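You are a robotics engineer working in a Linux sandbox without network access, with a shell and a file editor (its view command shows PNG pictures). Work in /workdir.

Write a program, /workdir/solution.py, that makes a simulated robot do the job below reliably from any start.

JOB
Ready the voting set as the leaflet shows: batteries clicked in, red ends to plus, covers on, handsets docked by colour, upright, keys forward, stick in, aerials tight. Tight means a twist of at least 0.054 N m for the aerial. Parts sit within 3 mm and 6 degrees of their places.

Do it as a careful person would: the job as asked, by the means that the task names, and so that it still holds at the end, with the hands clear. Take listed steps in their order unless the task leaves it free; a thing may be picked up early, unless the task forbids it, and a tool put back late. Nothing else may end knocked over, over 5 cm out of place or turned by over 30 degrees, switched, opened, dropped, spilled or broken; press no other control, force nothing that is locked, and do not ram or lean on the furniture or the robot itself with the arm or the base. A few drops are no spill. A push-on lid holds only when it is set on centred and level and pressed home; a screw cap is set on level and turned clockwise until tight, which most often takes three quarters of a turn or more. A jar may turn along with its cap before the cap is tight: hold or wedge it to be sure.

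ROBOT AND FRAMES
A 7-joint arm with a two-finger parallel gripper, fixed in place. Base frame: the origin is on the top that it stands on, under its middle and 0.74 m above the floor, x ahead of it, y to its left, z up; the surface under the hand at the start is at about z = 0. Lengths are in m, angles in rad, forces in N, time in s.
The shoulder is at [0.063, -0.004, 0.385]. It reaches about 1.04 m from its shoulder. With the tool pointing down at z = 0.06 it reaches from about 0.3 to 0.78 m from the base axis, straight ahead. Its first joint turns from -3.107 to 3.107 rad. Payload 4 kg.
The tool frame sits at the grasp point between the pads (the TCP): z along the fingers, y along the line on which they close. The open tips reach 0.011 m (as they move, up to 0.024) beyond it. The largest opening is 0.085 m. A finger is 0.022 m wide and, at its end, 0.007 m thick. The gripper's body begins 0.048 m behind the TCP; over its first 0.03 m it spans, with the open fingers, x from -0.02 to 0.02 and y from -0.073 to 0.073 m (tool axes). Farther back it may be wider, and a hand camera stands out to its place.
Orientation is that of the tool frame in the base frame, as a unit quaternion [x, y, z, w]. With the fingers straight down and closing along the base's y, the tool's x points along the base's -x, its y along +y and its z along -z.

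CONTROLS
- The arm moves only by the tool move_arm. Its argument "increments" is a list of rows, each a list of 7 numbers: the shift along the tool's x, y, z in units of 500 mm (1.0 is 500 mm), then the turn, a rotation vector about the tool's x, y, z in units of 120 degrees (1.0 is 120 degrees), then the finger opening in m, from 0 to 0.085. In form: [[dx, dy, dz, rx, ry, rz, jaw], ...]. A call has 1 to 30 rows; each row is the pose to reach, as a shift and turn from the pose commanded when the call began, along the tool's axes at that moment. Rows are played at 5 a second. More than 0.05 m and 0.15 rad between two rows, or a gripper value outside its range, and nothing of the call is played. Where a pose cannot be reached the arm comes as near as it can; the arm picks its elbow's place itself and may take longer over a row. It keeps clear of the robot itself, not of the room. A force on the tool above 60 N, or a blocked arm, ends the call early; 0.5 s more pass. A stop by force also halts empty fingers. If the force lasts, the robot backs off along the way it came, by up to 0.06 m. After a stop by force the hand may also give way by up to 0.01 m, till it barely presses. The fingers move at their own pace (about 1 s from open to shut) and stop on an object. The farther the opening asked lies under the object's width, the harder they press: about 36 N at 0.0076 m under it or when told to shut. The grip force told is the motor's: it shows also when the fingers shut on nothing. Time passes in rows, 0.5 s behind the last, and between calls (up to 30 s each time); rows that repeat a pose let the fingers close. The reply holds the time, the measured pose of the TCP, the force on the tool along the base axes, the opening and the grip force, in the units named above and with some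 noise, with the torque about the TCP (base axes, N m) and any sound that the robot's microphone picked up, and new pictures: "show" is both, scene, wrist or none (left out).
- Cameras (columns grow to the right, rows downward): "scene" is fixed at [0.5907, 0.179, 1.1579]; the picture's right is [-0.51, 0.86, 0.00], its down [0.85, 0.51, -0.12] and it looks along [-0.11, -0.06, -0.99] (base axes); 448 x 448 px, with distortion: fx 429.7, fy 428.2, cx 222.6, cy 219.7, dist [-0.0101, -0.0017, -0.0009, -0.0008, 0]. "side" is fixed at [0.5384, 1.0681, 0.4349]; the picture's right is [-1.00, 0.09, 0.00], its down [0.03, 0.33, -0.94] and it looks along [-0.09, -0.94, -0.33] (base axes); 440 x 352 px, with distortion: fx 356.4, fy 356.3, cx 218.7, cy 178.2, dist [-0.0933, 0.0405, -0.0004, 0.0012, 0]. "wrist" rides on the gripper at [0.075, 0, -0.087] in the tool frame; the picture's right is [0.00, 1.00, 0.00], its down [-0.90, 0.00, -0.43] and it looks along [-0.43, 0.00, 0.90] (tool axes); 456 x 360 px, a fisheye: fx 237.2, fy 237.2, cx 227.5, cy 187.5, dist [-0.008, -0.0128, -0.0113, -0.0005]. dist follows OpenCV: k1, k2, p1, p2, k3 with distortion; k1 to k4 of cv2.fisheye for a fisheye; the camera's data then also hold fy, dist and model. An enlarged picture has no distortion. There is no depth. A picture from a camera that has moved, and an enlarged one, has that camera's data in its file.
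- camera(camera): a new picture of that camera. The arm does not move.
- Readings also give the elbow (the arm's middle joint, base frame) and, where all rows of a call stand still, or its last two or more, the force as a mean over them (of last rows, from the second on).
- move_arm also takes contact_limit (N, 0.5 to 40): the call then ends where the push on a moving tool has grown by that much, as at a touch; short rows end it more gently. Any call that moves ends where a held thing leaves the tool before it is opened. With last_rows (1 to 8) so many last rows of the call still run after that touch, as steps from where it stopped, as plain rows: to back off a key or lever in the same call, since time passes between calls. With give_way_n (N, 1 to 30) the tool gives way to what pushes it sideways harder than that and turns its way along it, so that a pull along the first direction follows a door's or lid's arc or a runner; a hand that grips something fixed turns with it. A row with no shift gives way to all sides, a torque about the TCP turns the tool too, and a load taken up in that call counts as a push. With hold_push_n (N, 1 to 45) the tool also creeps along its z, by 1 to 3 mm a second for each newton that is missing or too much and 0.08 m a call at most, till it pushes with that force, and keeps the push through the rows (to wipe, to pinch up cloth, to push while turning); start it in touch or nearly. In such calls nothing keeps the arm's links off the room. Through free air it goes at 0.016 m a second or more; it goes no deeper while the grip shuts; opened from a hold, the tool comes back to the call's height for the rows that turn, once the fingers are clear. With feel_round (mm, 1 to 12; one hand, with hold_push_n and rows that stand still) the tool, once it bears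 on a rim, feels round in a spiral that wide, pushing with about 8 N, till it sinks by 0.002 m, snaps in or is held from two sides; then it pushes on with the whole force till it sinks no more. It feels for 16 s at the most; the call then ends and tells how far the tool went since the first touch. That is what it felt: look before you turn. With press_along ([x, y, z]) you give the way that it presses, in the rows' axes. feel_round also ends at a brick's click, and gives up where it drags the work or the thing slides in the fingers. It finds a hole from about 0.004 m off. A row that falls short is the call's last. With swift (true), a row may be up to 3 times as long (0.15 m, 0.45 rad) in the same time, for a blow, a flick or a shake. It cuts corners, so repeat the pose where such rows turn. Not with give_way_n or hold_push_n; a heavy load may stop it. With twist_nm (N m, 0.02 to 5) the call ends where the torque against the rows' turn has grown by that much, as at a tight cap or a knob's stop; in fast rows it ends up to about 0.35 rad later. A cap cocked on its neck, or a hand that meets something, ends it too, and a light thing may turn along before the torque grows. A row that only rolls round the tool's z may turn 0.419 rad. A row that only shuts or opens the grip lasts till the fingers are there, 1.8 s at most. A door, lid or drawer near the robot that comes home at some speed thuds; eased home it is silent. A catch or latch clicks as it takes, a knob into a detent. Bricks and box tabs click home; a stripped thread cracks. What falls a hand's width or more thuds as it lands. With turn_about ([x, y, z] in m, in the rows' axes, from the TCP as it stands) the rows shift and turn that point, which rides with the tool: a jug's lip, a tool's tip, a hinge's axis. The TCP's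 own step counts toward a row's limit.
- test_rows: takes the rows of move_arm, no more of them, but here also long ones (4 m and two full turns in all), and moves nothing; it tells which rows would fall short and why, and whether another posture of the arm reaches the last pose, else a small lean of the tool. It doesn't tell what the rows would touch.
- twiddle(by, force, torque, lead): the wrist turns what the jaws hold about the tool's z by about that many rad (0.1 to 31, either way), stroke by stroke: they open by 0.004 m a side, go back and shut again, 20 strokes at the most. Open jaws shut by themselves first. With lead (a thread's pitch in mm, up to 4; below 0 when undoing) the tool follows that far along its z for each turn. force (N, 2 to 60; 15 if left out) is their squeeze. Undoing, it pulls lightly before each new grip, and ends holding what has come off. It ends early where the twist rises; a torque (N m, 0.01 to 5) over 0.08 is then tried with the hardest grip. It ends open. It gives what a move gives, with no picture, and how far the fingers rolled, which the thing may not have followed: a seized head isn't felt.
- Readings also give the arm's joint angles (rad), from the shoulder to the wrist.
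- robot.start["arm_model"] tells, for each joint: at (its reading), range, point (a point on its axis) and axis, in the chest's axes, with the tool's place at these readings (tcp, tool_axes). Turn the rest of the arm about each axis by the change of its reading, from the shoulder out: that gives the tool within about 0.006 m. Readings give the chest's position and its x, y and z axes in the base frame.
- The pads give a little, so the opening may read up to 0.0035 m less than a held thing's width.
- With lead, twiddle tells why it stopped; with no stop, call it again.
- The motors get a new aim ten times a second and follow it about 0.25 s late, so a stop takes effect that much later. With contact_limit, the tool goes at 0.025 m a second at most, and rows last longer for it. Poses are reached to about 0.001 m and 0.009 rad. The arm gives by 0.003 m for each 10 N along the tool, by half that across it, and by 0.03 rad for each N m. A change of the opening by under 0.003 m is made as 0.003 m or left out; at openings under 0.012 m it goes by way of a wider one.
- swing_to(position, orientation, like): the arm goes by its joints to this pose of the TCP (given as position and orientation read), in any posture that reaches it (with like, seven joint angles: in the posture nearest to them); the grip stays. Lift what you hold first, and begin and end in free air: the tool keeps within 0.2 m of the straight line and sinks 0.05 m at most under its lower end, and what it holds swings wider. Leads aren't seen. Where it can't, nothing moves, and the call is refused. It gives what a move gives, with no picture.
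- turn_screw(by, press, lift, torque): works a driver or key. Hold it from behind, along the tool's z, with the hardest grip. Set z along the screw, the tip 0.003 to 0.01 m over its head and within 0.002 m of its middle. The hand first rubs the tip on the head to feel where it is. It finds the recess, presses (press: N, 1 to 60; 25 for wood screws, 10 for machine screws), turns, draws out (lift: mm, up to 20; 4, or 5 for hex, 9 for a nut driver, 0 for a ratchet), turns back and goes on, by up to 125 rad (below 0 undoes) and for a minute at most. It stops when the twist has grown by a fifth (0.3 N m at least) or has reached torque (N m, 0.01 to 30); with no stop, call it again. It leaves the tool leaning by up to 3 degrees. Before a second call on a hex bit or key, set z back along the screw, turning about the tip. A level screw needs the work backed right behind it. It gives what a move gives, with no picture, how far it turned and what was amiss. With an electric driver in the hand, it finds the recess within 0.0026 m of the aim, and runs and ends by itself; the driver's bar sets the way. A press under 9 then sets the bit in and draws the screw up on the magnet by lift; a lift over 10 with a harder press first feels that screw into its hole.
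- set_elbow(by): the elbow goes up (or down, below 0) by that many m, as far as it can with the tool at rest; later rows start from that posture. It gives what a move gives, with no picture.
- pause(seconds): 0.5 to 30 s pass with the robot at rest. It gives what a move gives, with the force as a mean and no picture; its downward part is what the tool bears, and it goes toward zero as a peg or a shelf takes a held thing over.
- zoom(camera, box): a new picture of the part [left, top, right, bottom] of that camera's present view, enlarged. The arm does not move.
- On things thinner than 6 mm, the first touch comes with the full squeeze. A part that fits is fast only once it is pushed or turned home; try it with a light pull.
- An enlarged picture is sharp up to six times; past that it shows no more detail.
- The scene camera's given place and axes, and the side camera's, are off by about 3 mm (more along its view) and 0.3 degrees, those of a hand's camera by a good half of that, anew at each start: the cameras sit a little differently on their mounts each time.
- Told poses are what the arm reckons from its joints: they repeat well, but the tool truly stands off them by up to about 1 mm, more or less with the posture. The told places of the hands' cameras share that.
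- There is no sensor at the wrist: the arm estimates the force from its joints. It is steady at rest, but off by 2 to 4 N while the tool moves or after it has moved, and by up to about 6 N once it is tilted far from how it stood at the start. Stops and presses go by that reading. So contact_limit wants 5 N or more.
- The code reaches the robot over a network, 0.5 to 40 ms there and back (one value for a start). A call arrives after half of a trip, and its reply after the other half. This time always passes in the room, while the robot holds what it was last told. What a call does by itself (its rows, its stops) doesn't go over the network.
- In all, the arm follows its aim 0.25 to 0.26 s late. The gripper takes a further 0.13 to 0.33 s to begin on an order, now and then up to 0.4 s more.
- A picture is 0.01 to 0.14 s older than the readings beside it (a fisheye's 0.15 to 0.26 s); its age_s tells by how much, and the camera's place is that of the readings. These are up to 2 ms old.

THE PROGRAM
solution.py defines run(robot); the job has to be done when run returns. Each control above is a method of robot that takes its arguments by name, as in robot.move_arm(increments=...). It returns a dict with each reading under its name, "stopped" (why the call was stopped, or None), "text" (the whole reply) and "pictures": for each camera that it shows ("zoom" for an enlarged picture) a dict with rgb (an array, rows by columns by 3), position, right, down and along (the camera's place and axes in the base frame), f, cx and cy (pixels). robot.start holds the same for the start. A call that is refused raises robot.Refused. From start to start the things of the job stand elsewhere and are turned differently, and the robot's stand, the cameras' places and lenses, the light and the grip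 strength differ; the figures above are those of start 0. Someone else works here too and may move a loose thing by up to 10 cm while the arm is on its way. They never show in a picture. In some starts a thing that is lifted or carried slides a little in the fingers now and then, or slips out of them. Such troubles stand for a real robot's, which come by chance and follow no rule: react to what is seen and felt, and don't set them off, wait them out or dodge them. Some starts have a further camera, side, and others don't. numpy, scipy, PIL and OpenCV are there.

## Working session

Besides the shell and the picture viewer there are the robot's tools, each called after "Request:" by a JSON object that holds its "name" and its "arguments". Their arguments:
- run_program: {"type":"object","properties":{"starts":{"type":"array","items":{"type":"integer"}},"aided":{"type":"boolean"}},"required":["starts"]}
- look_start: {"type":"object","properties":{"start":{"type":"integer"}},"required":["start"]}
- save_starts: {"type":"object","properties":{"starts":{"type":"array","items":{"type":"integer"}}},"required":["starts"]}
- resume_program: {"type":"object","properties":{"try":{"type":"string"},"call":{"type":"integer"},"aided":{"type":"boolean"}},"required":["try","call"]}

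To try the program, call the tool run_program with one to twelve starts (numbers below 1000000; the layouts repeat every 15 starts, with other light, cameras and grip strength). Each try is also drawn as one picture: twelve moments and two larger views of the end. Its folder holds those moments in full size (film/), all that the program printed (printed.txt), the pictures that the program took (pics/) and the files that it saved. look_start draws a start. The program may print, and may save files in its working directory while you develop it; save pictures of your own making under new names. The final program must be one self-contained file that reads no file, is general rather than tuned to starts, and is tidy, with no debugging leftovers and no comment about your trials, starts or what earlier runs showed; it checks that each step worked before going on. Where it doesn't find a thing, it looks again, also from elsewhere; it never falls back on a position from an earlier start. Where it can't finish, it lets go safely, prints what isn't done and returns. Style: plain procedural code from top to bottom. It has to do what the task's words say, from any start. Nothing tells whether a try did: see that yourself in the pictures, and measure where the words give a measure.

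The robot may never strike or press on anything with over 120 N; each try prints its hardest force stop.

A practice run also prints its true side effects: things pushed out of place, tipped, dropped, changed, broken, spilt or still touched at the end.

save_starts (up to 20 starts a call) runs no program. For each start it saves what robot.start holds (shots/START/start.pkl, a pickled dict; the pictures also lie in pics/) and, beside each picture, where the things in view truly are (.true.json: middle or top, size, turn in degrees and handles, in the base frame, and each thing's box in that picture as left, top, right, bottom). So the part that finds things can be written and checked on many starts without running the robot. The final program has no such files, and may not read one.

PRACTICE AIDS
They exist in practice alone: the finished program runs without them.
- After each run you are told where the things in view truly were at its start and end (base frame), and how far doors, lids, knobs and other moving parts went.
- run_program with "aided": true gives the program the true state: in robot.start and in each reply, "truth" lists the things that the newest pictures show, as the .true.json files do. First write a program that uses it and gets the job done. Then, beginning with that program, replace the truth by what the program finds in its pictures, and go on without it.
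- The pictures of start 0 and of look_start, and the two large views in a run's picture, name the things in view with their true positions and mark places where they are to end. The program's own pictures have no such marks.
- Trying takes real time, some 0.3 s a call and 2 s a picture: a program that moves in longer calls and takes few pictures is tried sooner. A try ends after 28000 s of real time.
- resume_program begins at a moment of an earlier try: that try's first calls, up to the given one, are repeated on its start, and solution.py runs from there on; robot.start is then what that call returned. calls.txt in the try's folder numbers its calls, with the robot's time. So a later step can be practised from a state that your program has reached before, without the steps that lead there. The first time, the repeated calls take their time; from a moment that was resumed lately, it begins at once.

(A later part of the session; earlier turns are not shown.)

```bash
cd /workdir/dev; cat p3_vision.py; cat t_stud.py; cat t_rect.py | head -50
```

```text
# ---------------------------------------------------------------- pictures

CAMERA_MOUNT = shift(0.0751, 0, -0.0867) @ turn(Y, -0.4446) @ turn(Z, 90 * DEG)
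WOOD = np.array([175.0, 155.0, 125.0])
HUES = {"orange": (23, 18), "green": (135, 56), "blue": (221, 31), "yellow": (51, 15), "red": (0, 15),
        "tan": (33, 16)}


def camera_pose(pic):
    return pose(np.stack([pic["right"], pic["down"], pic["along"]], 1), pic["position"])


def project(pic, points):
    x, y, z = np.moveaxis(apply(inverse(pic["pose"]), points), -1, 0)
    d = pic.get("dist")
    if d is not None and pic["model"] == "fisheye":
        r = np.hypot(x, y) + 1e-12
        t = np.minimum(np.arctan2(r, z), 1.3)
        k = t * (1 + d[0] * t ** 2 + d[1] * t ** 4 + d[2] * t ** 6 + d[3] * t ** 8) / r
        u, v = x * k, y * k
    else:
        u, v = x / np.maximum(z, 0.005), y / np.maximum(z, 0.005)
        if d is not None:
            rr = np.minimum(u * u + v * v, 1.5)
            k = 1 + d[0] * rr + d[1] * rr ** 2 + d[4] * rr ** 3
            u, v = (u * k + 2 * d[2] * u * v + d[3] * (rr + 2 * u * u),
                    v * k + 2 * d[3] * u * v + d[2] * (rr + 2 * v * v))
    return np.stack([pic["cx"] + pic["f"] * u, pic["cy"] + pic.get("fy", pic["f"]) * v], -1)


def sample(image, uv):
    rows = np.resize(uv.astype(np.float32), (uv.size // 1000 + 1, 500, 2))
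    values = cv2.remap(image, rows, None, cv2.INTER_LINEAR, borderMode=cv2.BORDER_CONSTANT)
    return values.reshape(-1, *image.shape[2:])[:uv.size // 2].reshape(uv.shape[:-1] + image.shape[2:])


def prepared(raw, gain=1.0, mount_error=LEVEL):
    """A picture with its camera's pose corrected and its colour cast taken out."""
    pic = dict(raw)
    pic["pose"] = camera_pose(raw) @ mount_error
    pic["image"] = cv2.GaussianBlur(raw["rgb"].astype(np.float32), (0, 0), 0.7) * np.float32(gain)
    pic["hsv"] = cv2.cvtColor(pic["image"] + 3, cv2.COLOR_RGB2HSV)
    pic["seen"] = np.ones(raw["rgb"].shape[:2], np.float32)
    pic["maps"] = {}
    return pic


def white_balance(rgb):
    """Gains that give the table, the commonest warm colour in view, its usual tone."""
    pixels = rgb.reshape(-1, 3)[::5].astype(float)
    warm = pixels[(pixels[:, 0] > 1.15 * pixels[:, 2]) & (pixels[:, 1] > 1.05 * pixels[:, 2]) & (pixels[:, 0] > 45)]
    return WOOD / np.median(warm, 0) if len(warm) > 100 else np.ones(3)


def within(values, low, high, soft):
    return np.clip(np.minimum(values - low, high - values) / soft + 0.5, 0, 1)


def likeness(pic, colour):
    """A map that falls off where this colour ends."""
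    if colour not in pic["maps"]:
        hue, sat, value = cv2.split(pic["hsv"])
        if colour in HUES:
            middle, reach = HUES[colour]
            m = sat * within((hue - middle + 180) % 360 - 180, -reach, reach, 8) * np.clip(value / 25 - 0.6, 0, 1)
        elif colour == "battery":
            m = sat * np.clip(value / 25 - 0.6, 0, 1) * within(np.abs((hue + 157) % 360 - 180), 14, 42, 6)
        elif colour == "white":
            m = np.clip(1 - 2 * sat, 0, 1) * np.clip(value / 120, 0, 1)
        elif colour == "pale":
            m = 0.5 * np.log(value * (1 - sat) + 10)
        else:
            m = np.log(value + 10) * (0.5 if colour == "bright" else -0.5)
        pic["maps"][colour] = m.astype(np.float32)
    return pic["maps"][colour]


def disc(radius):
    return cv2.getStructuringElement(cv2.MORPH_ELLIPSE, (2 * radius + 1, 2 * radius + 1))


def presence(pic, colour):
    """A map from 0 to 1 of where the picture shows this colour."""
    if (colour, "is") not in pic["maps"]:
        hue, sat, value = cv2.split(pic["hsv"])
        if colour == "table":
            m = within(hue, 20, 58, 8) * within(sat, 0.16, 0.42, 0.04) * within(value, 60, 999, 20)
        elif colour == "tan":
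            m = within(hue, 22, 42, 4) * within(sat, 0.37, 0.66, 0.08) * within(value, 45, 999, 20)
        elif colour == "white":
            m = within(sat, -1, 0.18, 0.06) * within(value, 90, 999, 30)
        elif colour == "dark":
            m = within(sat, -1, 0.42, 0.1) * within(value, -99, 105, 30)
        elif colour == "print":
            paper = cv2.morphologyEx(pic["image"][..., 2], cv2.MORPH_CLOSE, disc(12))
            marks = (pic["image"][..., 2] < 0.8 * paper) & (sat < 0.3) & (paper > 110) & (pic["seen"] > 0)
            m = cv2.morphologyEx(marks.astype(np.uint8), cv2.MORPH_CLOSE, disc(28))
        else:
            m = within(likeness(pic, colour), {"green": 0.33, "blue": 0.42}.get(colour, 0.52), 9, 0.16)
        pic["maps"][colour, "is"] = m.astype(np.float32)
    return pic["maps"][colour, "is"]


def draw(pic, shape, grow=0.0):
    """The pixels that a shape (in the base frame) covers, grown by so many pixels."""
    mask = np.zeros(pic["image"].shape[:2], np.uint8)
    for points, r in shape:
        depth = np.linalg.norm(points.mean(0) - pic["pose"][:3, 3])
        hull = cv2.convexHull(np.round(np.clip(project(pic, points), -3000, 3000) * 8).astype(np.int32))
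        cv2.fillConvexPoly(mask, hull, 1, shift=3)
        edge = int(round(2 * (grow + r * pic["f"] / depth)))
        if edge > 1:
            cv2.polylines(mask, [hull], True, 1, edge, shift=3)
    return mask


def outline(pic, shape, T):
    """Points on a shape's outline (in its own frame), their outward normals and rounding in pixels."""
    parts = placed(shape, T)
    found = []
    for k, ((own, r), (points, _)) in enumerate(zip(shape, parts)):
        uv = project(pic, points)
        ring = cv2.convexHull(uv.astype(np.float32), returnPoints=False).ravel()
        a, b = ring, np.roll(ring, -1)
        step = uv[b] - uv[a]
        length = np.linalg.norm(step, axis=1) + 1e-9
        ends = np.cumsum(length)
        s = np.arange(1.0, ends[-1], max(2.0, ends[-1] / 160))
        i = np.searchsorted(ends, s)
        t = 1 - (ends[i] - s) / length[i]
        spots = own[a[i]] + t[:, None] * (own[b[i]] - own[a[i]])
        seen = apply(T, spots)
        at = project(pic, seen)
        normal = step[i, ::-1] * [1, -1] / length[i, None]
        normal *= np.sign(np.sum((at - uv[ring].mean(0)) * normal, 1))[:, None]
        bulge = r * pic["f"] / np.linalg.norm(seen - pic["pose"][:3, 3], axis=1)
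        free = np.ones(len(s), bool)
        if len(shape) > 1 and len(s):
            others = draw(pic, parts[:k] + parts[k + 1:]).astype(np.float32)
            free = sample(others, at + normal * (bulge[:, None] + 2.5)) < 0.3
        found.append(np.column_stack([spots, normal, bulge])[free])
    found = np.vstack(found)
    return found[:, :3], found[:, 3:5], found[:, 5]


def find_edges(pic, colour, at, normal, reach):
    """How far along each normal the colour ends, and whether it clearly does."""
    s = np.arange(-reach - 2.0, reach + 2.01, 0.5)
    line = at[:, None] + s[None, :, None] * normal[:, None]
    side = normal[:, None, ::-1] * [1, -1]
    m, rgb = (sum(sample(image, line + k * side) for k in (-1, 0, 1)) / 3
              for image in (likeness(pic, colour), pic["image"]))
    fall = np.maximum(m[:, :-8] - m[:, 8:], 0)
    contrast = np.linalg.norm(rgb[:, 3:-5] - rgb[:, 5:-3], axis=2)
    rows = np.arange(len(at))
    k = np.argmax(fall * np.sqrt(contrast) * (1 - 0.4 * (s[4:-4] / reach) ** 2), 1)
    near = np.clip(k[:, None] + np.arange(-2, 3), 0, fall.shape[1] - 1)
    k = np.clip(near[rows, np.argmax(contrast[rows[:, None], near], 1)], 1, fall.shape[1] - 2)
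    a, b, c = (contrast[rows, k + j] for j in (-1, 0, 1))
    offset = s[4 + k] + 0.5 * np.clip(0.5 * (c - a) / np.maximum(2 * b - a - c, 1e-6), -1, 1)
    return offset, (fall[rows, k] > 0.08) & (b > 3)


def fit(layers, T, slack, axes=LEVEL, reaches=(12, 7, 4, 2.5, 2)):
    """Moves a model until its outline lies on the edges in one or more pictures.

    layers lists (picture, shape, colour); slack tells how far the pose may stray along and about
    the given axes. Returns the pose and the share of the visible outline that lies on edges.
    """
    axes, slack = axes[:3, :3], np.maximum(slack, 1e-7)
    total, share = np.zeros(6), 0.0
    for reach in reaches:
        found, count = [], 0
        for pic, shape, colour in layers:
            spots, normal, bulge = outline(pic, shape, T)
            if len(spots):
                at = project(pic, apply(T, spots)) + normal * bulge[:, None]
                visible = sample(pic["seen"][5:-5, 5:-5], at - 5) > 0.9
                offset, clear = find_edges(pic, colour, at, normal, reach)
                goal, k = np.sum(at * normal, 1) + offset - bulge, visible & clear
                found.append((pic, spots[k], normal[k], goal[k]))
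                count += visible.sum()
        if sum(len(goal) for *_, goal in found) < 12:
            return T, 0.0
        for scale in (reach / 2, reach / 3, reach / 4, reach / 4):
            rows = []
            for pic, spots, normal, goal in found:
                points = apply(T, spots)
                along = np.sum(project(pic, points + 1e-5 * np.eye(4, 3)[:, None]) * normal, 2)
                slope = (along[:3] - along[3]).T / 1e-5
                rows.append(np.column_stack([slope @ axes, np.cross(points - T[:3, 3], slope) @ axes, goal - along[3]]))
            J, miss = np.vstack(rows)[:, :6] * slack, np.vstack(rows)[:, 6]
            w = 0.5 / (1 + (miss / scale) ** 2) ** 2
            step = np.linalg.solve(J.T @ (J * w[:, None]) + np.eye(6), J.T @ (w * miss) - total / slack) * slack
            total += step
            T = pose(turn(axes @ step[3:])[:3, :3] @ T[:3, :3], T[:3, 3] + axes @ step[:3])
        share = np.sum(np.abs(miss) < 1.2) / max(count, 30)
    return T, share


def hide(pic, shape, grow=3):
    """Marks what a shape (in the base frame) covers as not to be looked at."""
    pic["seen"] = pic["seen"] * (1 - draw(pic, shape, grow))


def level_of(pic, image, points):
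    """The mean of a map over the last but one axis of the points, as far as they are seen, and the seen share."""
    uv = project(pic, points)
    seen = sample(pic["seen"], uv)
    return np.sum(sample(image, uv) * seen, -1) / np.maximum(seen.sum(-1), 1), seen.mean(-1)


def probes(kind, colour, rest):
    """Where a thing resting at the origin shows which colour, and the rings round it that do not."""
    x, y, z = np.abs(rest[:3, :3]) @ HALF[kind]
    inside = [(rectangle(x - min(0.003, x / 2), y - min(0.003, y / 2), 2 * z), colour)]
    rings = [rectangle(x + 0.006, y + 0.006, level) for level in (0, 2 * z)]
    if kind == "battery":
        inside = [(grid(range(-21, 12, 4), (-4, 0, 4), (11,)) * MM, "yellow"),
                  (grid((17, 20), (-3, 3), (11,)) * MM, "red")]
    elif kind == "leaflet":
        inside = [(apply(SHEET, grid(range(-180, 181, 40), range(-130, 131, 37), (0,)) * MM), colour)]
        rings = [apply(SHEET, rectangle(0.215, 0.162, 0, 60))]
    elif kind in ("stick", "aerial") and z > y and z > x:
        inside = [(grid((-2 * MM, 2 * MM), (0,), np.linspace(0.7 * z, 1.9 * z, 8)), colour)]
        rings = [rectangle(x + 0.006, y + 0.006, level, 16) for level in (0.6 * z, 2 * z)]
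    return inside, rings


def match(pic, colour, inside, rings, spots, yaw):
    """How well the picture shows a thing, given by its probes, at each spot."""
    levels = [level_of(pic, presence(pic, c), spots[:, None] + apply(turn(Z, yaw), points)) for points, c in inside]
    beyond = []
    for ring in rings:
        uv = project(pic, spots[:, None] + apply(turn(Z, yaw), ring))
        beyond.append(sample(presence(pic, colour), uv) * sample(pic["seen"], uv))
    return np.mean([level * np.minimum(1, seen / 0.7) for level, seen in levels], 0) - np.min(beyond, 0).mean(1)


def search(pic, kind, colour, rest, spots):
    """The pose, near one of the spots, in which a resting thing suits the picture best, and how well."""
    inside, rings = probes(kind, colour, rest)
    points, step = inside[0][0], search_step(kind)
    yaws = np.linspace(-np.pi, np.pi, int(5 * np.abs(points[:, :2]).max() / step) + 8, endpoint=False)
    cloud = np.array([apply(turn(Z, 2.4 * k), point) for k, point in enumerate(points[:32])])
    hint = np.prod(level_of(pic, presence(pic, colour), spots[:, None] + cloud), 0)
    spots = spots[np.argsort(-hint)[:min(2000, np.sum(hint > 0.08))]]
    best, score = None, 0.0
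    for _ in range(3 if len(spots) else 0):
        for yaw in yaws:
            value = match(pic, colour, inside, rings, spots, yaw)
            if kind == "leaflet":
                value -= spots @ turn(Z, yaw)[:3, 1] < 0.1
            if value.max() > score:
                best, score = (spots[value.argmax()], yaw), value.max()
        if best is None:
            break
        step /= 2.5
        spots = best[0] + grid(range(-2, 3), range(-2, 3), (0,)) * step
        yaws = best[1] + np.arange(-2, 3) * (yaws[1] - yaws[0]) / 2.5
    return (None, 0.0) if best is None else (resting(kind, rest, *best[0], best[1]), score)


def search_step(kind):
    return float(np.clip(0.25 * np.sort(HALF[kind])[1], 0.004, 0.015))


def resting(kind, rest, x, y, floor, yaw):
    return flat(x, y, floor + np.abs(rest[2, :3]) @ HALF[kind], yaw) @ rest
from t_rect import *
ims = []
for run in sys.argv[1:]:
    for f, c, l, rec, T in recs(run):
        if 'locate' in l and 'dock' in l:
            pic = repic(rec)
            for s in F.STUDS:
                uv = F.project(pic, F.apply(T, s + (0, 0, 0.004)))
                if 40 < uv[0] < 410 and 40 < uv[1] < 410:
                    im = np.clip(pic['image'], 0, 255).astype(np.uint8)
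                    K = 6; x0, y0 = int(uv[0]) - 30, int(uv[1]) - 30
                    im = cv2.resize(im[y0:y0 + 60, x0:x0 + 60], None, fx=K, fy=K, interpolation=cv2.INTER_CUBIC)
                    pts = F.apply(T, F.rod(2, [(22, 5.5), (32, 5.5)])[0] + s * (1, 1, 0))
                    for u in (F.project(pic, pts) - (x0, y0) + 0.5) * K: cv2.circle(im, tuple(map(int, u)), 1, (255, 0, 255), -1)
                    ims.append(im); print(run, f, np.round(F.sample(pic['hsv'], uv[None])[0], 2))
view(ims[:12], 4, 300)
from ld import *
import re
def recs(run):
    lines = [l for l in open(glob.glob(f'/workdir/runs/{run}*')[0]+'/log.txt') if re.search(r'(locate|regard|calibrate) f\d', l)]
    for l, rec in zip(lines, fits(run)):
        v = np.array(l.split('at [')[1].split(']')[0].split(), float)
        yield re.search(r' f(\d+)', l).group(1), int(re.search(r' c(\d+)', l).group(1)), l, rec, F.pose(F.turn(v[3:]*F.DEG)[:3,:3], v[:3]/1000)
if __name__ == '__main__':
    ims = []
    for run, ids in (('028_start0', ('003',)), ('028_start3', ('003',))):
        for f, c, l, rec, T in recs(run):
            if f in ids:
                pic = repic(rec); pic['image'] = rec[0]['rgb'].astype(np.float32) * np.float32(rec[3])
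                print(f, F.apply(F.inverse(T), pic['pose'][:3,3]) * 1000)
                for z in (4, -6.5):
                    xs, ys = np.meshgrid(np.arange(-36, 40, 0.0625), np.arange(26, -26, -0.0625)[100:500])
                    im = F.sample(pic['image'], F.project(pic, F.apply(T, np.dstack([xs, ys, xs*0+z]) / 1000)))
                    im = np.clip(im, 0, 255).astype(np.uint8).copy()
                    for x in range(-35, 40, 5):
                        u = int((x+36)/0.0625); cv2.line(im, (u, 0), (u, 12), (255,255,255), 1); cv2.putText(im, str(x), (u-10, 26), 0, 0.4, (255,255,255))
                    for y in range(-5, 20, 5):
                        v = int((26-y)/0.0625)-100; cv2.line(im, (0, v), (12, v), (255,255,255), 1); cv2.putText(im, str(y), (14, v+4), 0, 0.4, (255,255,255))
                    ims.append(im)
    cv2.imwrite('a.png', np.vstack(ims[:3])[..., ::-1])
```

```bash
cd /workdir/dev; cat p8_job.py
```

```text
# ---------------------------------------------------------------- the job

def straight(grasp):
    return grasp["pitch"] == 0 and grasp["offset"] == 0


def need(*wanted):
    for name in wanted:
        if world[name]["pose"] is None:
            trouble(f"the {name} has not been found")


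def cells(handset, sides=(-1, 1)):
    """The poses of a handset's empty cells; the red end points to the plus mark, at the top."""
    filled = [world[name]["seat"][1, 3] for name in family(handset) if world[name]["kind"] == "battery"]
    return [(world[handset]["pose"] @ shift(0.003, side * 0.009, 0), 0) for side in sides
            if not any(side * y > 0 for y in filled)]


def over(handset):
    """The handiest pose of the hand above a handset's bay, its posture and its cost."""
    paths = [[world[handset]["pose"] @ hand_down((0.003, 0, z), a) for z in (0.085, 0.025)] for a in (0, np.pi)]
    q, cost = passable(paths, hand_balls(0.066), obstacles(family(handset)))
    k = np.argmin(cost + 0.05 * np.abs(q - bot["joints"]).max(1))
    return paths[k][0], q[k], cost[k]


def look_into(handset):
    hover, q, cost = over(handset)
    if cost == np.inf:
        trouble(f"the hand cannot get over the {handset}")
    set_jaw(min(bot["jaw"], 0.066))
    travel(hover, q)
    look_around()
    locate(handset)


def lay_ready(handset):
    """Sees that a handset lies on its keys where batteries and cover can be set in from above."""
    need(handset)
    if world[handset]["pose"][2, 2] < 0.9 or over(handset)[2] > 0.8:
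        move_aside(handset, [LEVEL])
    if not world[handset]["top known"]:
        look_into(handset)


def click_battery(name, handset, cell):
    """Presses home a battery that lies loose in a cell."""
    snaps = bot["snaps"]
    put(name, moved(cell, 0.004 * Z))
    press_home(cell[:3, 3] + 0.0114 * Z, 0.004)
    if bot["snaps"] == snaps:
        world[name]["balked"] += 1
        lost(name, "did not click in")
    put(name, cell, handset)
    world[name].update(home=True, odd=False)


def fit_battery(handset, count):
    if 2 - len(cells(handset)) >= count:
        return
    lay_ready(handset)
    loose = [name for name in names("battery") if not world[name]["home"] and world[name]["pose"] is not None]
    if not loose:
        trouble("no further battery has been found")
    loose.sort(key=lambda name: gap(world[name]["pose"], world[handset]["pose"])[0])

    def goals():
        return [(moved(cell, 0.008 * Z), cost) for cell, cost in cells(handset)]

    def suits(grasp):
        return straight(grasp) and grasp["width"] < 0.02

    if not any(take_for(name, suits, goals, family(handset)) for name in loose if not stands(name)):
        name = next((name for name in loose if open_grasps(name, grasps(name), obstacles([name]))), loose[0])
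        move_aside(name, [LEVEL])
        if not take_for(name, suits, goals, family(handset)):
            trouble(f"the {name} cannot be brought to the {handset}")
    goal = line_up(goals, handset)
    if not world[handset]["top known"]:
        trouble(f"the plus marks in the {handset} do not show")
    pushed = tuck_in(goal, -goal[:3, 0])
    press(bot["tool"][2, 3] - 0.003, 2)
    put(handset, pushed @ world[handset]["pose"])
    click_battery(let_go(0.003), handset, moved(pushed @ goal, -0.008 * Z))


def fit_cover(colour):
    name, handset = f"{colour} cover", f"{colour} handset"
    if world[name]["home"]:
        return
    lay_ready(handset)
    need(name)

    def goals():
        return [(world[handset]["pose"] @ flat(0.003, 0, 0.0135, a), 0) for a in (0, np.pi)]

    def suits(grasp):
        return straight(grasp) and grasp["width"] < 0.06

    if world[name]["pose"][2, 2] < 0.9 or not take_for(name, suits, goals, family(handset)):
        move_aside(name, [LEVEL])
        if not take_for(name, suits, goals, family(handset)):
            trouble(f"the {name} cannot be brought to its handset")
    goal = line_up(goals, handset)
    snaps = bot["snaps"]
    pushed = tuck_in(goal, goal[:3, 0] * np.sign(goal[:3, 0] @ bot["tool"][:3, 0]))
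    press(bot["tool"][2, 3] - 0.007, 4)
    put(handset, pushed @ world[handset]["pose"])
    let_go()
    press_home(apply(pushed, goal[:3, 3]), 0.002)
    if bot["snaps"] == snaps:
        lost(name, "did not click on")
    put(name, moved(pushed @ goal, -0.0072 * Z), handset)
    world[name]["home"] = True


def draw_dock_near():
    """Slides the dock a little, by the wall of its middle slot, if a stud is too far for the upright hand."""
    def reach(dock):
        return np.linalg.norm(apply(dock, STUDS)[:, :2] - bot["points"][1, :2], axis=1).max()

    need("dock", *names("handset"))
    if reach(world["dock"]["pose"]) < 0.716 or len(family("dock")) > 1:
        return
    steps = np.arange(-36, 37, 4) * MM
    moves = sorted(grid(steps, steps, np.arange(-12, 13, 4) * DEG), key=lambda move: np.linalg.norm(move * (1, 1, 0.12)))
    moves = [flat(x, y, 0, a) for x, y, a in moves if np.hypot(x, y) < 0.037]
    grips = [hand_down((0, -0.0442, 0.008 + tip_reach(0.0316)), a) for a in (0, np.pi)]
    dock = world["dock"]["pose"]
    moves = [move for move in moves if reach(dock @ move) < 0.71]
    move = next((move for move in moves if room(dock @ move, thing_balls("dock"), obstacles(["dock"]))[0] > 0.006), None)
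    if move is None:
        move_aside(min(names("handset"), key=lambda name: gap(world[name]["pose"], dock)[0]), [UPRIGHT])
        trouble("there was no room to draw the dock nearer")
    paths = [[dock @ shift(z=0.07) @ grip, dock @ grip, dock @ move @ grip] for grip in grips]
    q, cost = passable(paths, hand_balls(0.044), obstacles(["dock"]))
    if cost.min() == np.inf:
        trouble("the hand cannot get at the dock")
    grip = grips[cost.argmin()]
    set_jaw(0.044)
    travel(paths[cost.argmin()][0], q[cost.argmin()])
    look_around()
    locate("dock", dock[:3, 3])
    dock = world["dock"]["pose"]
    glide(dock @ shift(z=0.05) @ grip)
    if not approach(dock @ grip):
        trouble("the hand met something at the dock")
    set_jaw(0.028)
    glide(dock @ move @ grip, stride=0.003, contact_limit=20)
    put("dock", levelled(pose(bot["tool"][:3, :3], (*bot["tool"][:2, 3], (dock @ grip)[2, 3])) @ inverse(grip)))
    set_jaw(0.044)
    nudge(0.07 * Z, stride=0.015)
    locate("dock", dock[:3, 3])


def slot(colour):
    """The pose of a docked handset: upright, with its keys toward the stripe."""
    return world["dock"]["pose"] @ flat(bot["slots"][colour], -0.0161, 0.0605, -90 * DEG) @ UPRIGHT


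def dock_handset(colour):
    name = f"{colour} handset"
    if world[name]["home"]:
        return
    need(name, "dock")

    def goals():
        return [(moved(slot(colour), 0.018 * Z), 0)]

    def suits(grasp):
        return straight(grasp) and grasp["width"] > 0.04

    if world[name]["pose"][2, 0] < 0.9 or not take_for(name, suits, goals):
        move_aside(name, [UPRIGHT])
        if not take_for(name, suits, goals):
            trouble(f"the {name} cannot be brought to the dock")
    enter(goals, 0.006)
    level = (slot(colour) @ inverse(bot["held"]))[2, 3]
    if press(level - 0.004, 10, 0.002) > level + 0.009:
        nudge(0.03 * Z, stride=0.005)
        trouble(f"the {name} sticks in its slot")
    let_go(0.005)
    put(name, slot(colour), "dock")
    world[name]["home"] = True
    nudge(0.055 * Z, stride=0.015)


def plug_stick():
    name = "stick"
    if world[name]["home"]:
        return
    need(name, "dock")

    def goals():
        return [(world["dock"]["pose"] @ flat(0.04, 0.04, 0.0415, a), 0) for a in (0, np.pi)]

    def suits(grasp):
        return 0.015 < grasp["width"] < 0.02

    if not take_for(name, suits, goals):
        move_aside(name, [LEVEL])
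        if not take_for(name, suits, goals):
            trouble("the stick cannot be brought to its port")
    snaps = bot["snaps"]
    goal = enter(goals, 0.0035, 11)
    press(bot["tool"][2, 3] - 0.008, 20, 0.002)
    let_go(0.005)
    put(name, goal, "dock")
    if bot["snaps"] == snaps:
        press_home(goal[:3, 3] + 0.0225 * Z, 0.005)
    else:
        nudge(0.05 * Z, stride=0.015)
    if bot["snaps"] == snaps:
        lost(name, "did not click in")
    put(name, moved(goal, -0.0058 * Z), "dock")
    world[name]["home"] = True


def twiddle(by, torque):
    """Turns the aerial between the fingers; returns how far they rolled and why they stopped."""
    reply = note(bot["robot"].twiddle(by=by, force=25, torque=torque, lead=float(np.sign(by))))
    bot["jaw"] = bot["width"]
    return abs(float(reply["text"].split("fingers rolled:")[1].split()[0])), reply["stopped"] or ""


def screw_aerial(stud):
    if any(world[name]["home"] and world[name]["seat"][:2, 3] @ stud[:2] > 0 for name in names("aerial")):
        return
    need("dock")
    loose = [name for name in names("aerial") if not world[name]["home"] and world[name]["pose"] is not None]
    if not loose:
        trouble("no further aerial has been found")
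    name = min(loose, key=lambda name: np.linalg.norm(world[name]["pose"][:2, 3]))

    def goals():
        return [(world["dock"]["pose"] @ flat(*stud + 0.0515 * Z, a * DEG), 0) for a in range(0, 360, 45)]

    if world[name]["pose"][2, 2] < 0.9 or not take_for(name, straight, goals):
        move_aside(name, [LEVEL])
        if not take_for(name, straight, goals):
            trouble(f"the {name} cannot be brought to its stud")
    goal = enter(goals, 0.003)
    level = (goal @ inverse(bot["held"]))[2, 3]
    if press(level - 0.004, 3) < level - 0.003:
        nudge(0.03 * Z, stride=0.01)
        trouble(f"the {name} misses its stud")
    bot["holds"] = None
    turned, stops, why = 0.0, 0, ""
    while stops < 2 and turned < 40 and "nothing" not in why:
        rolled, why = twiddle(15, 0.1 if stops else 0.08)
        turned += rolled + 0.2
        stops = 0 if "twist" not in why else 1 + stops * (rolled < 0.5)
    if stops < 2 or turned < 15:
        if "nothing" not in why:
            twiddle(-min(turned + 3, 31), 0.3)
        set_jaw(0.002)
        bot["holds"] = name
        nudge(0.03 * Z, stride=0.005, contact_limit=10)
        trouble(f"the {name} does not screw on")
    set_jaw(0.024)
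    put(name, moved(goal, -0.0045 * Z), "dock")
    world[name]["home"] = True
    nudge(0.055 * Z, stride=0.015)


def put_right():
    """Clicks in or leaves what has fallen into its place, and sets down on the table what else lies awry."""
    for name in sorted((name for name in world if world[name]["odd"] and world[name]["pose"] is not None),
                       key=lambda name: -extent(name)[1]):
        thing = world[name]
        for handset in names("handset") if thing["kind"] == "battery" and thing["balked"] < 2 else ():
            for k, (cell, _) in enumerate(cells(handset) if world[handset]["pose"] is not None else ()):
                off = inverse(cell) @ thing["pose"]
                if np.linalg.norm(off[:3, 3] - 0.004 * Z) < 0.005 and off[0, 0] > 0.98 and thing["odd"]:
                    look_into(handset)
                    click_battery(name, handset, cells(handset)[k][0])
        if thing["kind"] == "handset" and world[f"{thing['colour']} cover"]["home"] and world["dock"]["pose"] is not None:
            if np.all(np.less(gap(thing["pose"], slot(thing["colour"])), (0.004, 0.15))):
                put(name, slot(thing["colour"]), "dock")
                thing.update(home=True, odd=False)
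        if thing["odd"]:
            move_aside(name)


def get_ready():
    if not bot["calibrated"]:
        need("dock", "leaflet")
        calibrate()
        align_scene()
        bot["calibrated"] = True


def work():
    """Goes through the steps; after trouble it frees the hand, looks again and takes up what is not done."""
    steps = [("finding the things", get_ready)]
    steps += [(f"batteries in the {colour} handset", fit_battery, f"{colour} handset", count)
              for colour in COLOURS for count in (1, 2)]
    steps += [(f"the {colour} cover", fit_cover, colour) for colour in COLOURS]
    steps += [("bringing the dock within reach", draw_dock_near)]
    steps += [(f"docking the {colour} handset", dock_handset, colour) for colour in COLOURS]
    steps += [("the stick", plug_stick), ("the left aerial", screw_aerial, STUDS[0]),
              ("the right aerial", screw_aerial, STUDS[1])]
    left, setbacks = steps, []
    while left and setbacks.count(len(left)) < 8:
        try:
            free_hand()
            survey()
            put_right()
            for k, (_, step, *arguments) in enumerate(steps):
                left = steps[k:] if len(steps) - k < len(left) else left
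                step(*arguments)
            left = []
        except (RuntimeError, bot["robot"].Refused) as why:
            print(f"{left[0][0]}: {why}")
            setbacks.append(len(left))
    return [step[0] for step in left]


def finish():
    """Leaves the hand empty and clear of the things."""
    try:
        free_hand()
        park(bot["table"])
    except (RuntimeError, bot["robot"].Refused) as why:
        print(f"clearing the hand: {why}")
        if bot["holds"]:
            nudge(-bot["tool"][2, 3] * Z, stride=0.005, contact_limit=6)
            let_go()
            back_off()


def run(robot):
    world.clear()
    bot.clear()
    bot.update({"robot": robot, "holds": None, "snaps": 0, "misses": [], "jaw": 0.085, "gain": np.ones(3),
                "mount error": LEVEL, "scene error": np.zeros(3), "calibrated": False})
    note(robot.start)
    read_arm_model(robot.start)
    add("leaflet", "leaflet", "print")
    add("dock", "dock", "dark")
    for kind, colour in itertools.product(("handset", "cover"), COLOURS):
        add(f"{colour} {kind}", kind, colour)
    for number in range(1, 7):
        add(f"battery {number}", "battery", "yellow")
    for name in ("rack", "holder", "stick", "aerial 1", "aerial 2"):
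        add(name, name.split()[0], PAINT[name.split()[0]])
    first = from_above([scene_picture(robot.start["pictures"]["scene"])])
    bot["table"] = spots_on(first, cv2.erode(first["table"], disc(50)), 0.02)
    nudge(max(0.45 - bot["tool"][2, 3], 0) * Z)
    left = work()
    finish()
    print("Not done: " + "; ".join(dict.fromkeys(left)) if left else "The voting set is ready.")
```

```bash
cd /workdir/dev; cat p7_handling.py
```

```text
# ---------------------------------------------------------------- handling

RISE = 0.06


def is_at(goal):
    length, angle = gap(bot["tool"], goal)
    return length < 0.025 and angle < 0.3


def take(name, planner):
    """Picks a thing up as the planner says, after a look from just above it; returns the plan, if there is one."""
    for looks in range(5):
        plan = planner()
        if plan is None:
            return None
        if looks and is_at(plan["hover"]):
            break
        set_jaw(min(bot["jaw"], plan["opening"]))
        travel(plan["hover"], plan["q"])
        set_jaw(plan["opening"])
        look_around()
        if not world[name]["odd"]:
            locate(name)
    else:
        trouble(f"the {name} does not stay where it was seen")
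    set_jaw(plan["opening"])
    glide(plan["hover"])
    bot["misses"].append(plan["tool"])
    if not approach(plan["tool"] @ shift(z=0 if world[name]["odd"] else -0.002)):
        lost(name, "could not be reached: the hand met something")
    if bot["stopped"]:
        nudge(0.001 * Z)
    else:
        settle(plan["tool"], 0.015 * Z)
    held = inverse(bot["tool"]) @ world[name]["pose"]
    set_jaw(plan["width"] - 0.009)
    play([LEVEL])
    if abs(bot["width"] - plan["width"]) > 0.0035:
        set_jaw(plan["opening"])
        glide(plan["hover"])
        lost(name, "was not between the fingers")
    bot["misses"].pop()
    held[1, 3] = 0
    bot.update({"holds": name, "held": held, "held width": bot["width"]})
    world[name].update(odd=False, home=False)
    start = bot["tool"]
    for v in plan["way"]:
        glide(moved(start, v), stride=0.015)
    return plan


def present_grasp():
    return dict(held=bot["held"], width=bot["held width"], q=bot["joints"], cost=0)


def line_up(goals, target=None):
    """Carries what is held over the handiest of its goals, measures it and the target there; returns that goal."""
    name = bot["holds"]
    skip = family(name) + (family(target) if target in names("handset") else [])
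    for looks in range(5):
        plan = best_pair([present_grasp()], goals(), obstacles(skip), RISE)
        if plan is None:
            trouble(f"the {name} cannot be brought to its place in this grip")
        hover = moved(plan["goal"] @ inverse(bot["held"]), RISE * Z)
        if looks and is_at(hover):
            return plan["goal"]
        travel(hover, plan["goal_q"])
        world[name]["unsure"] = not regard()
        look_around()
        if target:
            locate(target, plan["goal"][:3, 3])
    trouble(f"the place for the {name} does not stay where it was seen")


def press(level, force, step=0.001):
    """Pushes the tool down to a height, a force or a click, yielding sideways; returns the height reached."""
    start, base, snaps, sent = bot["tool"], bot["force"], bot["snaps"], np.zeros(3)
    for _ in range(40):
        load = bot["force"] - base
        if bot["tool"][2, 3] < level + 0.0005 or load[2] >= force:
            break
        clicked = bot["snaps"] > snaps
        down = min(step, max(0.001, bot["tool"][2, 3] - level))
        v = np.r_[np.round(load[:2] / 4) * MM, -down]
        sent += v
        if nudge(v) or clicked:
            break
    reached = bot["tool"][2, 3]
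    strained = bot["tool"][:3, 3] - start[:3, 3] - sent
    if strained[2] > 0.003:
        nudge(0.8 * strained, stride=0.01)
    return reached


def foot():
    """The middle of the held thing's underside, in the tool frame."""
    name = bot["holds"]
    return apply(inverse(bot["tool"]), (*world[name]["pose"][:2, 3], extent(name)[0]))


def lower_to(goal, above):
    """Brings the held thing exactly over a pose; returns the tool's height for that pose."""
    tool = goal @ inverse(bot["held"])
    if bot["tool"][2, 3] > tool[2, 3] + above + 0.01:
        glide(moved(tool, (bot["tool"][2, 3] - tool[2, 3]) * Z))
        if not approach(moved(tool, (above + 0.002) * Z)):
            trouble(f"the {bot['holds']} met something on its way down")
    settle(moved(tool, above * Z), foot())
    return tool[2, 3]


def feel_in(goal, depth, width=0.0, force=3.5):
    """Lowers the held thing into an opening, feeling round that wide if it lands on the rim; tells whether it is in."""
    level = lower_to(goal, depth + 0.002)
    if press(level, force) > level + 0.45 * depth and width:
        play([LEVEL] * 5, hold_push_n=4, feel_round=width, press_along=(-bot["tool"][2, :3]).tolist())
        press(level, force - 2)
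    if bot["tool"][2, 3] < level + 0.45 * depth:
        return True
    nudge(0.03 * Z, stride=0.01)
    return False


def enter(goals, depth, force=3.5):
    """Sets the held thing into its opening in the dock, measuring afresh while it does not go in; returns its pose."""
    for wider in (0, 1.5, 3):
        goal = line_up(goals, "dock")
        lower_to(goal, 0.02)
        locate("dock", goal[:3, 3])
        goal = min(goals(), key=lambda option: gap(option[0], goal)[1])[0]
        if feel_in(goal, depth, 3 + wider, force):
            return goal
    trouble(f"the {bot['holds']} does not go in")


def tuck_in(goal, ahead):
    """Lowers the held thing into a recess front end first, slides it against the end wall and levels it.

    The light handset is pushed along a little by that; returns how far.
    """
    length, _, thickness = HALF[world[bot["holds"]]["kind"]]
    edge = goal[:3, 3] + length * ahead - thickness * Z
    tilted = shift(*edge) @ turn(np.cross(Z, ahead), 7 * DEG) @ shift(*-edge) @ goal
    if not feel_in(moved(tilted, -0.0025 * ahead), 0.0035):
        trouble(f"the {bot['holds']} does not go in")
    glide(moved(tilted, 0.002 * ahead) @ inverse(bot["held"]), stride=0.001)
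    glide(moved(goal, 0.0045 * ahead) @ inverse(bot["held"]), stride=0.001)
    return shift(*(world[bot["holds"]]["pose"] - goal)[:2, 3] - 0.0007 * ahead[:2])


def let_go(play_room=0.008):
    name, bot["holds"] = bot["holds"], None
    set_jaw(bot["width"] + 2 * play_room)
    return name


def set_down(goal):
    """Sets what is held down on the table and lifts the hand clear."""
    name = bot["holds"]

    def if_free():
        free = room(goal, thing_balls(world[name]["kind"]), obstacles(family(name)))[0]
        return [(goal, 0)] if free > 0.008 else []

    line_up(if_free)
    tool = goal @ inverse(bot["held"])
    glide(moved(tool, (bot["tool"][2, 3] - tool[2, 3]) * Z))
    if not glide(moved(tool, 0.005 * Z), stride=0.005, contact_limit=8):
        settle(moved(tool, 0.003 * Z), foot())
        press(tool[2, 3] - 0.016, 3)
    astray = abs(bot["tool"][2, 3] - tool[2, 3]) > 0.004
    let_go()
    put(name, pose(goal[:3, :3], (*world[name]["pose"][:2, 3], goal[2, 3])))
    back_off()
    if astray or world[name]["unsure"]:
        lost(name, "was not held as it seemed")


def move_aside(name, rests=None, depth=2, next_grip=None):
    """Takes a thing to a free and handy place: in several steps if it has to be tipped, after moving what blocks it."""
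    T = world[name]["pose"]
    rests = rests or [attitude(T)]

    def planner(without=()):
        options = open_grasps(name, grasps(name), obstacles(family(name) + list(without)))
        return plan_aside(name, options, rests, next_grip)

    plan = take(name, planner)
    if plan:
        set_down(plan["goal"])
        return
    grips = [inverse(grasp["tool"]) @ T for grasp in sorted(grasps(name), key=lambda grasp: grasp["cost"])]
    grips = [held for held in grips if can_rest(held, rests)]
    if depth and grips and not any(np.allclose(how[2], attitude(T)[2]) for how in rests):
        move_aside(name, next_grip=grips[0])
        move_aside(name, rests, depth=0)
        return
    halfway = [how for how in RESTS[world[name]["kind"]] if abs(how[2] @ rests[0][2]) + abs(how[2] @ attitude(T)[2]) < 0.5]
    if depth > 1 and halfway and not grips:
        move_aside(name, halfway, depth=1)
        move_aside(name, rests, depth=1)
        return
    loose = [other for other, thing in world.items() if thing["kind"] in RESTS and other != name
             and thing["pose"] is not None and gap(thing["pose"], T)[0] < 0.16
             and (thing["kind"] == "handset" or not thing["home"])]
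    loose.sort(key=lambda other: gap(world[other]["pose"], T)[0])
    for group in [[other] for other in loose] + [loose[:k] for k in range(2, len(loose) + 1)]:
        if depth and planner([member for other in group for member in family(other)]):
            for other in group:
                move_aside(other, depth=0)
            move_aside(name, rests, 0, next_grip)
            return
    lost(name, "lies where the hand cannot get at it")


def take_for(name, suits, goals, skip=()):
    """Picks a thing up in a grip that suits one of its goals; tells whether there is such a grip."""
    def planner():
        options = open_grasps(name, [grasp for grasp in grasps(name) if suits(grasp)], obstacles(family(name)))
        return best_pair(options, goals(), obstacles(family(name) + list(skip)), RISE)

    return take(name, planner) is not None


def press_home(point, travel_left):
    """Presses on a point with the closed finger tips, until a click or as hard as a fit can need."""
    tool = hand_down(point + tip_reach(0) * Z, yaw_of(bot["tool"]))
    glide(moved(bot["tool"], max(0, tool[2, 3] + 0.012 - bot["tool"][2, 3]) * Z))
    set_jaw(0)
    glide(moved(tool, 0.008 * Z))
    settle(moved(tool, 0.003 * Z), tip_reach(0) * Z)
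    press(tool[2, 3] - travel_left - 0.004, 47, 0.003)
    nudge((tool[2, 3] + 0.045 - bot["tool"][2, 3]) * Z)


def back_off():
    """Draws the hand up, or back along the fingers, whichever way is clearer."""
    balls, boxes = load_balls(), obstacles(family(bot["holds"]))
    if min(room(bot["tool"], balls, boxes)[0], height(bot["tool"], balls)[0]) < 0.02:
        ways = [0.06 * Z, -0.06 * bot["tool"][:3, 2]]
        free = [room([moved(bot["tool"], v * k) for k in (0.3, 0.6, 1)], balls, boxes) for v in ways]
        nudge(ways[np.argmax(np.sum(free, 1))], stride=0.012)


def free_hand():
    """Sets down whatever the hand still holds."""
    back_off()
    if bot["holds"]:
        name = bot["holds"]
        plan = plan_aside(name, [present_grasp()], RESTS[world[name]["kind"]])
        if plan is None:
            trouble(f"there is no place to set the {name} down")
        set_down(plan["goal"])
```

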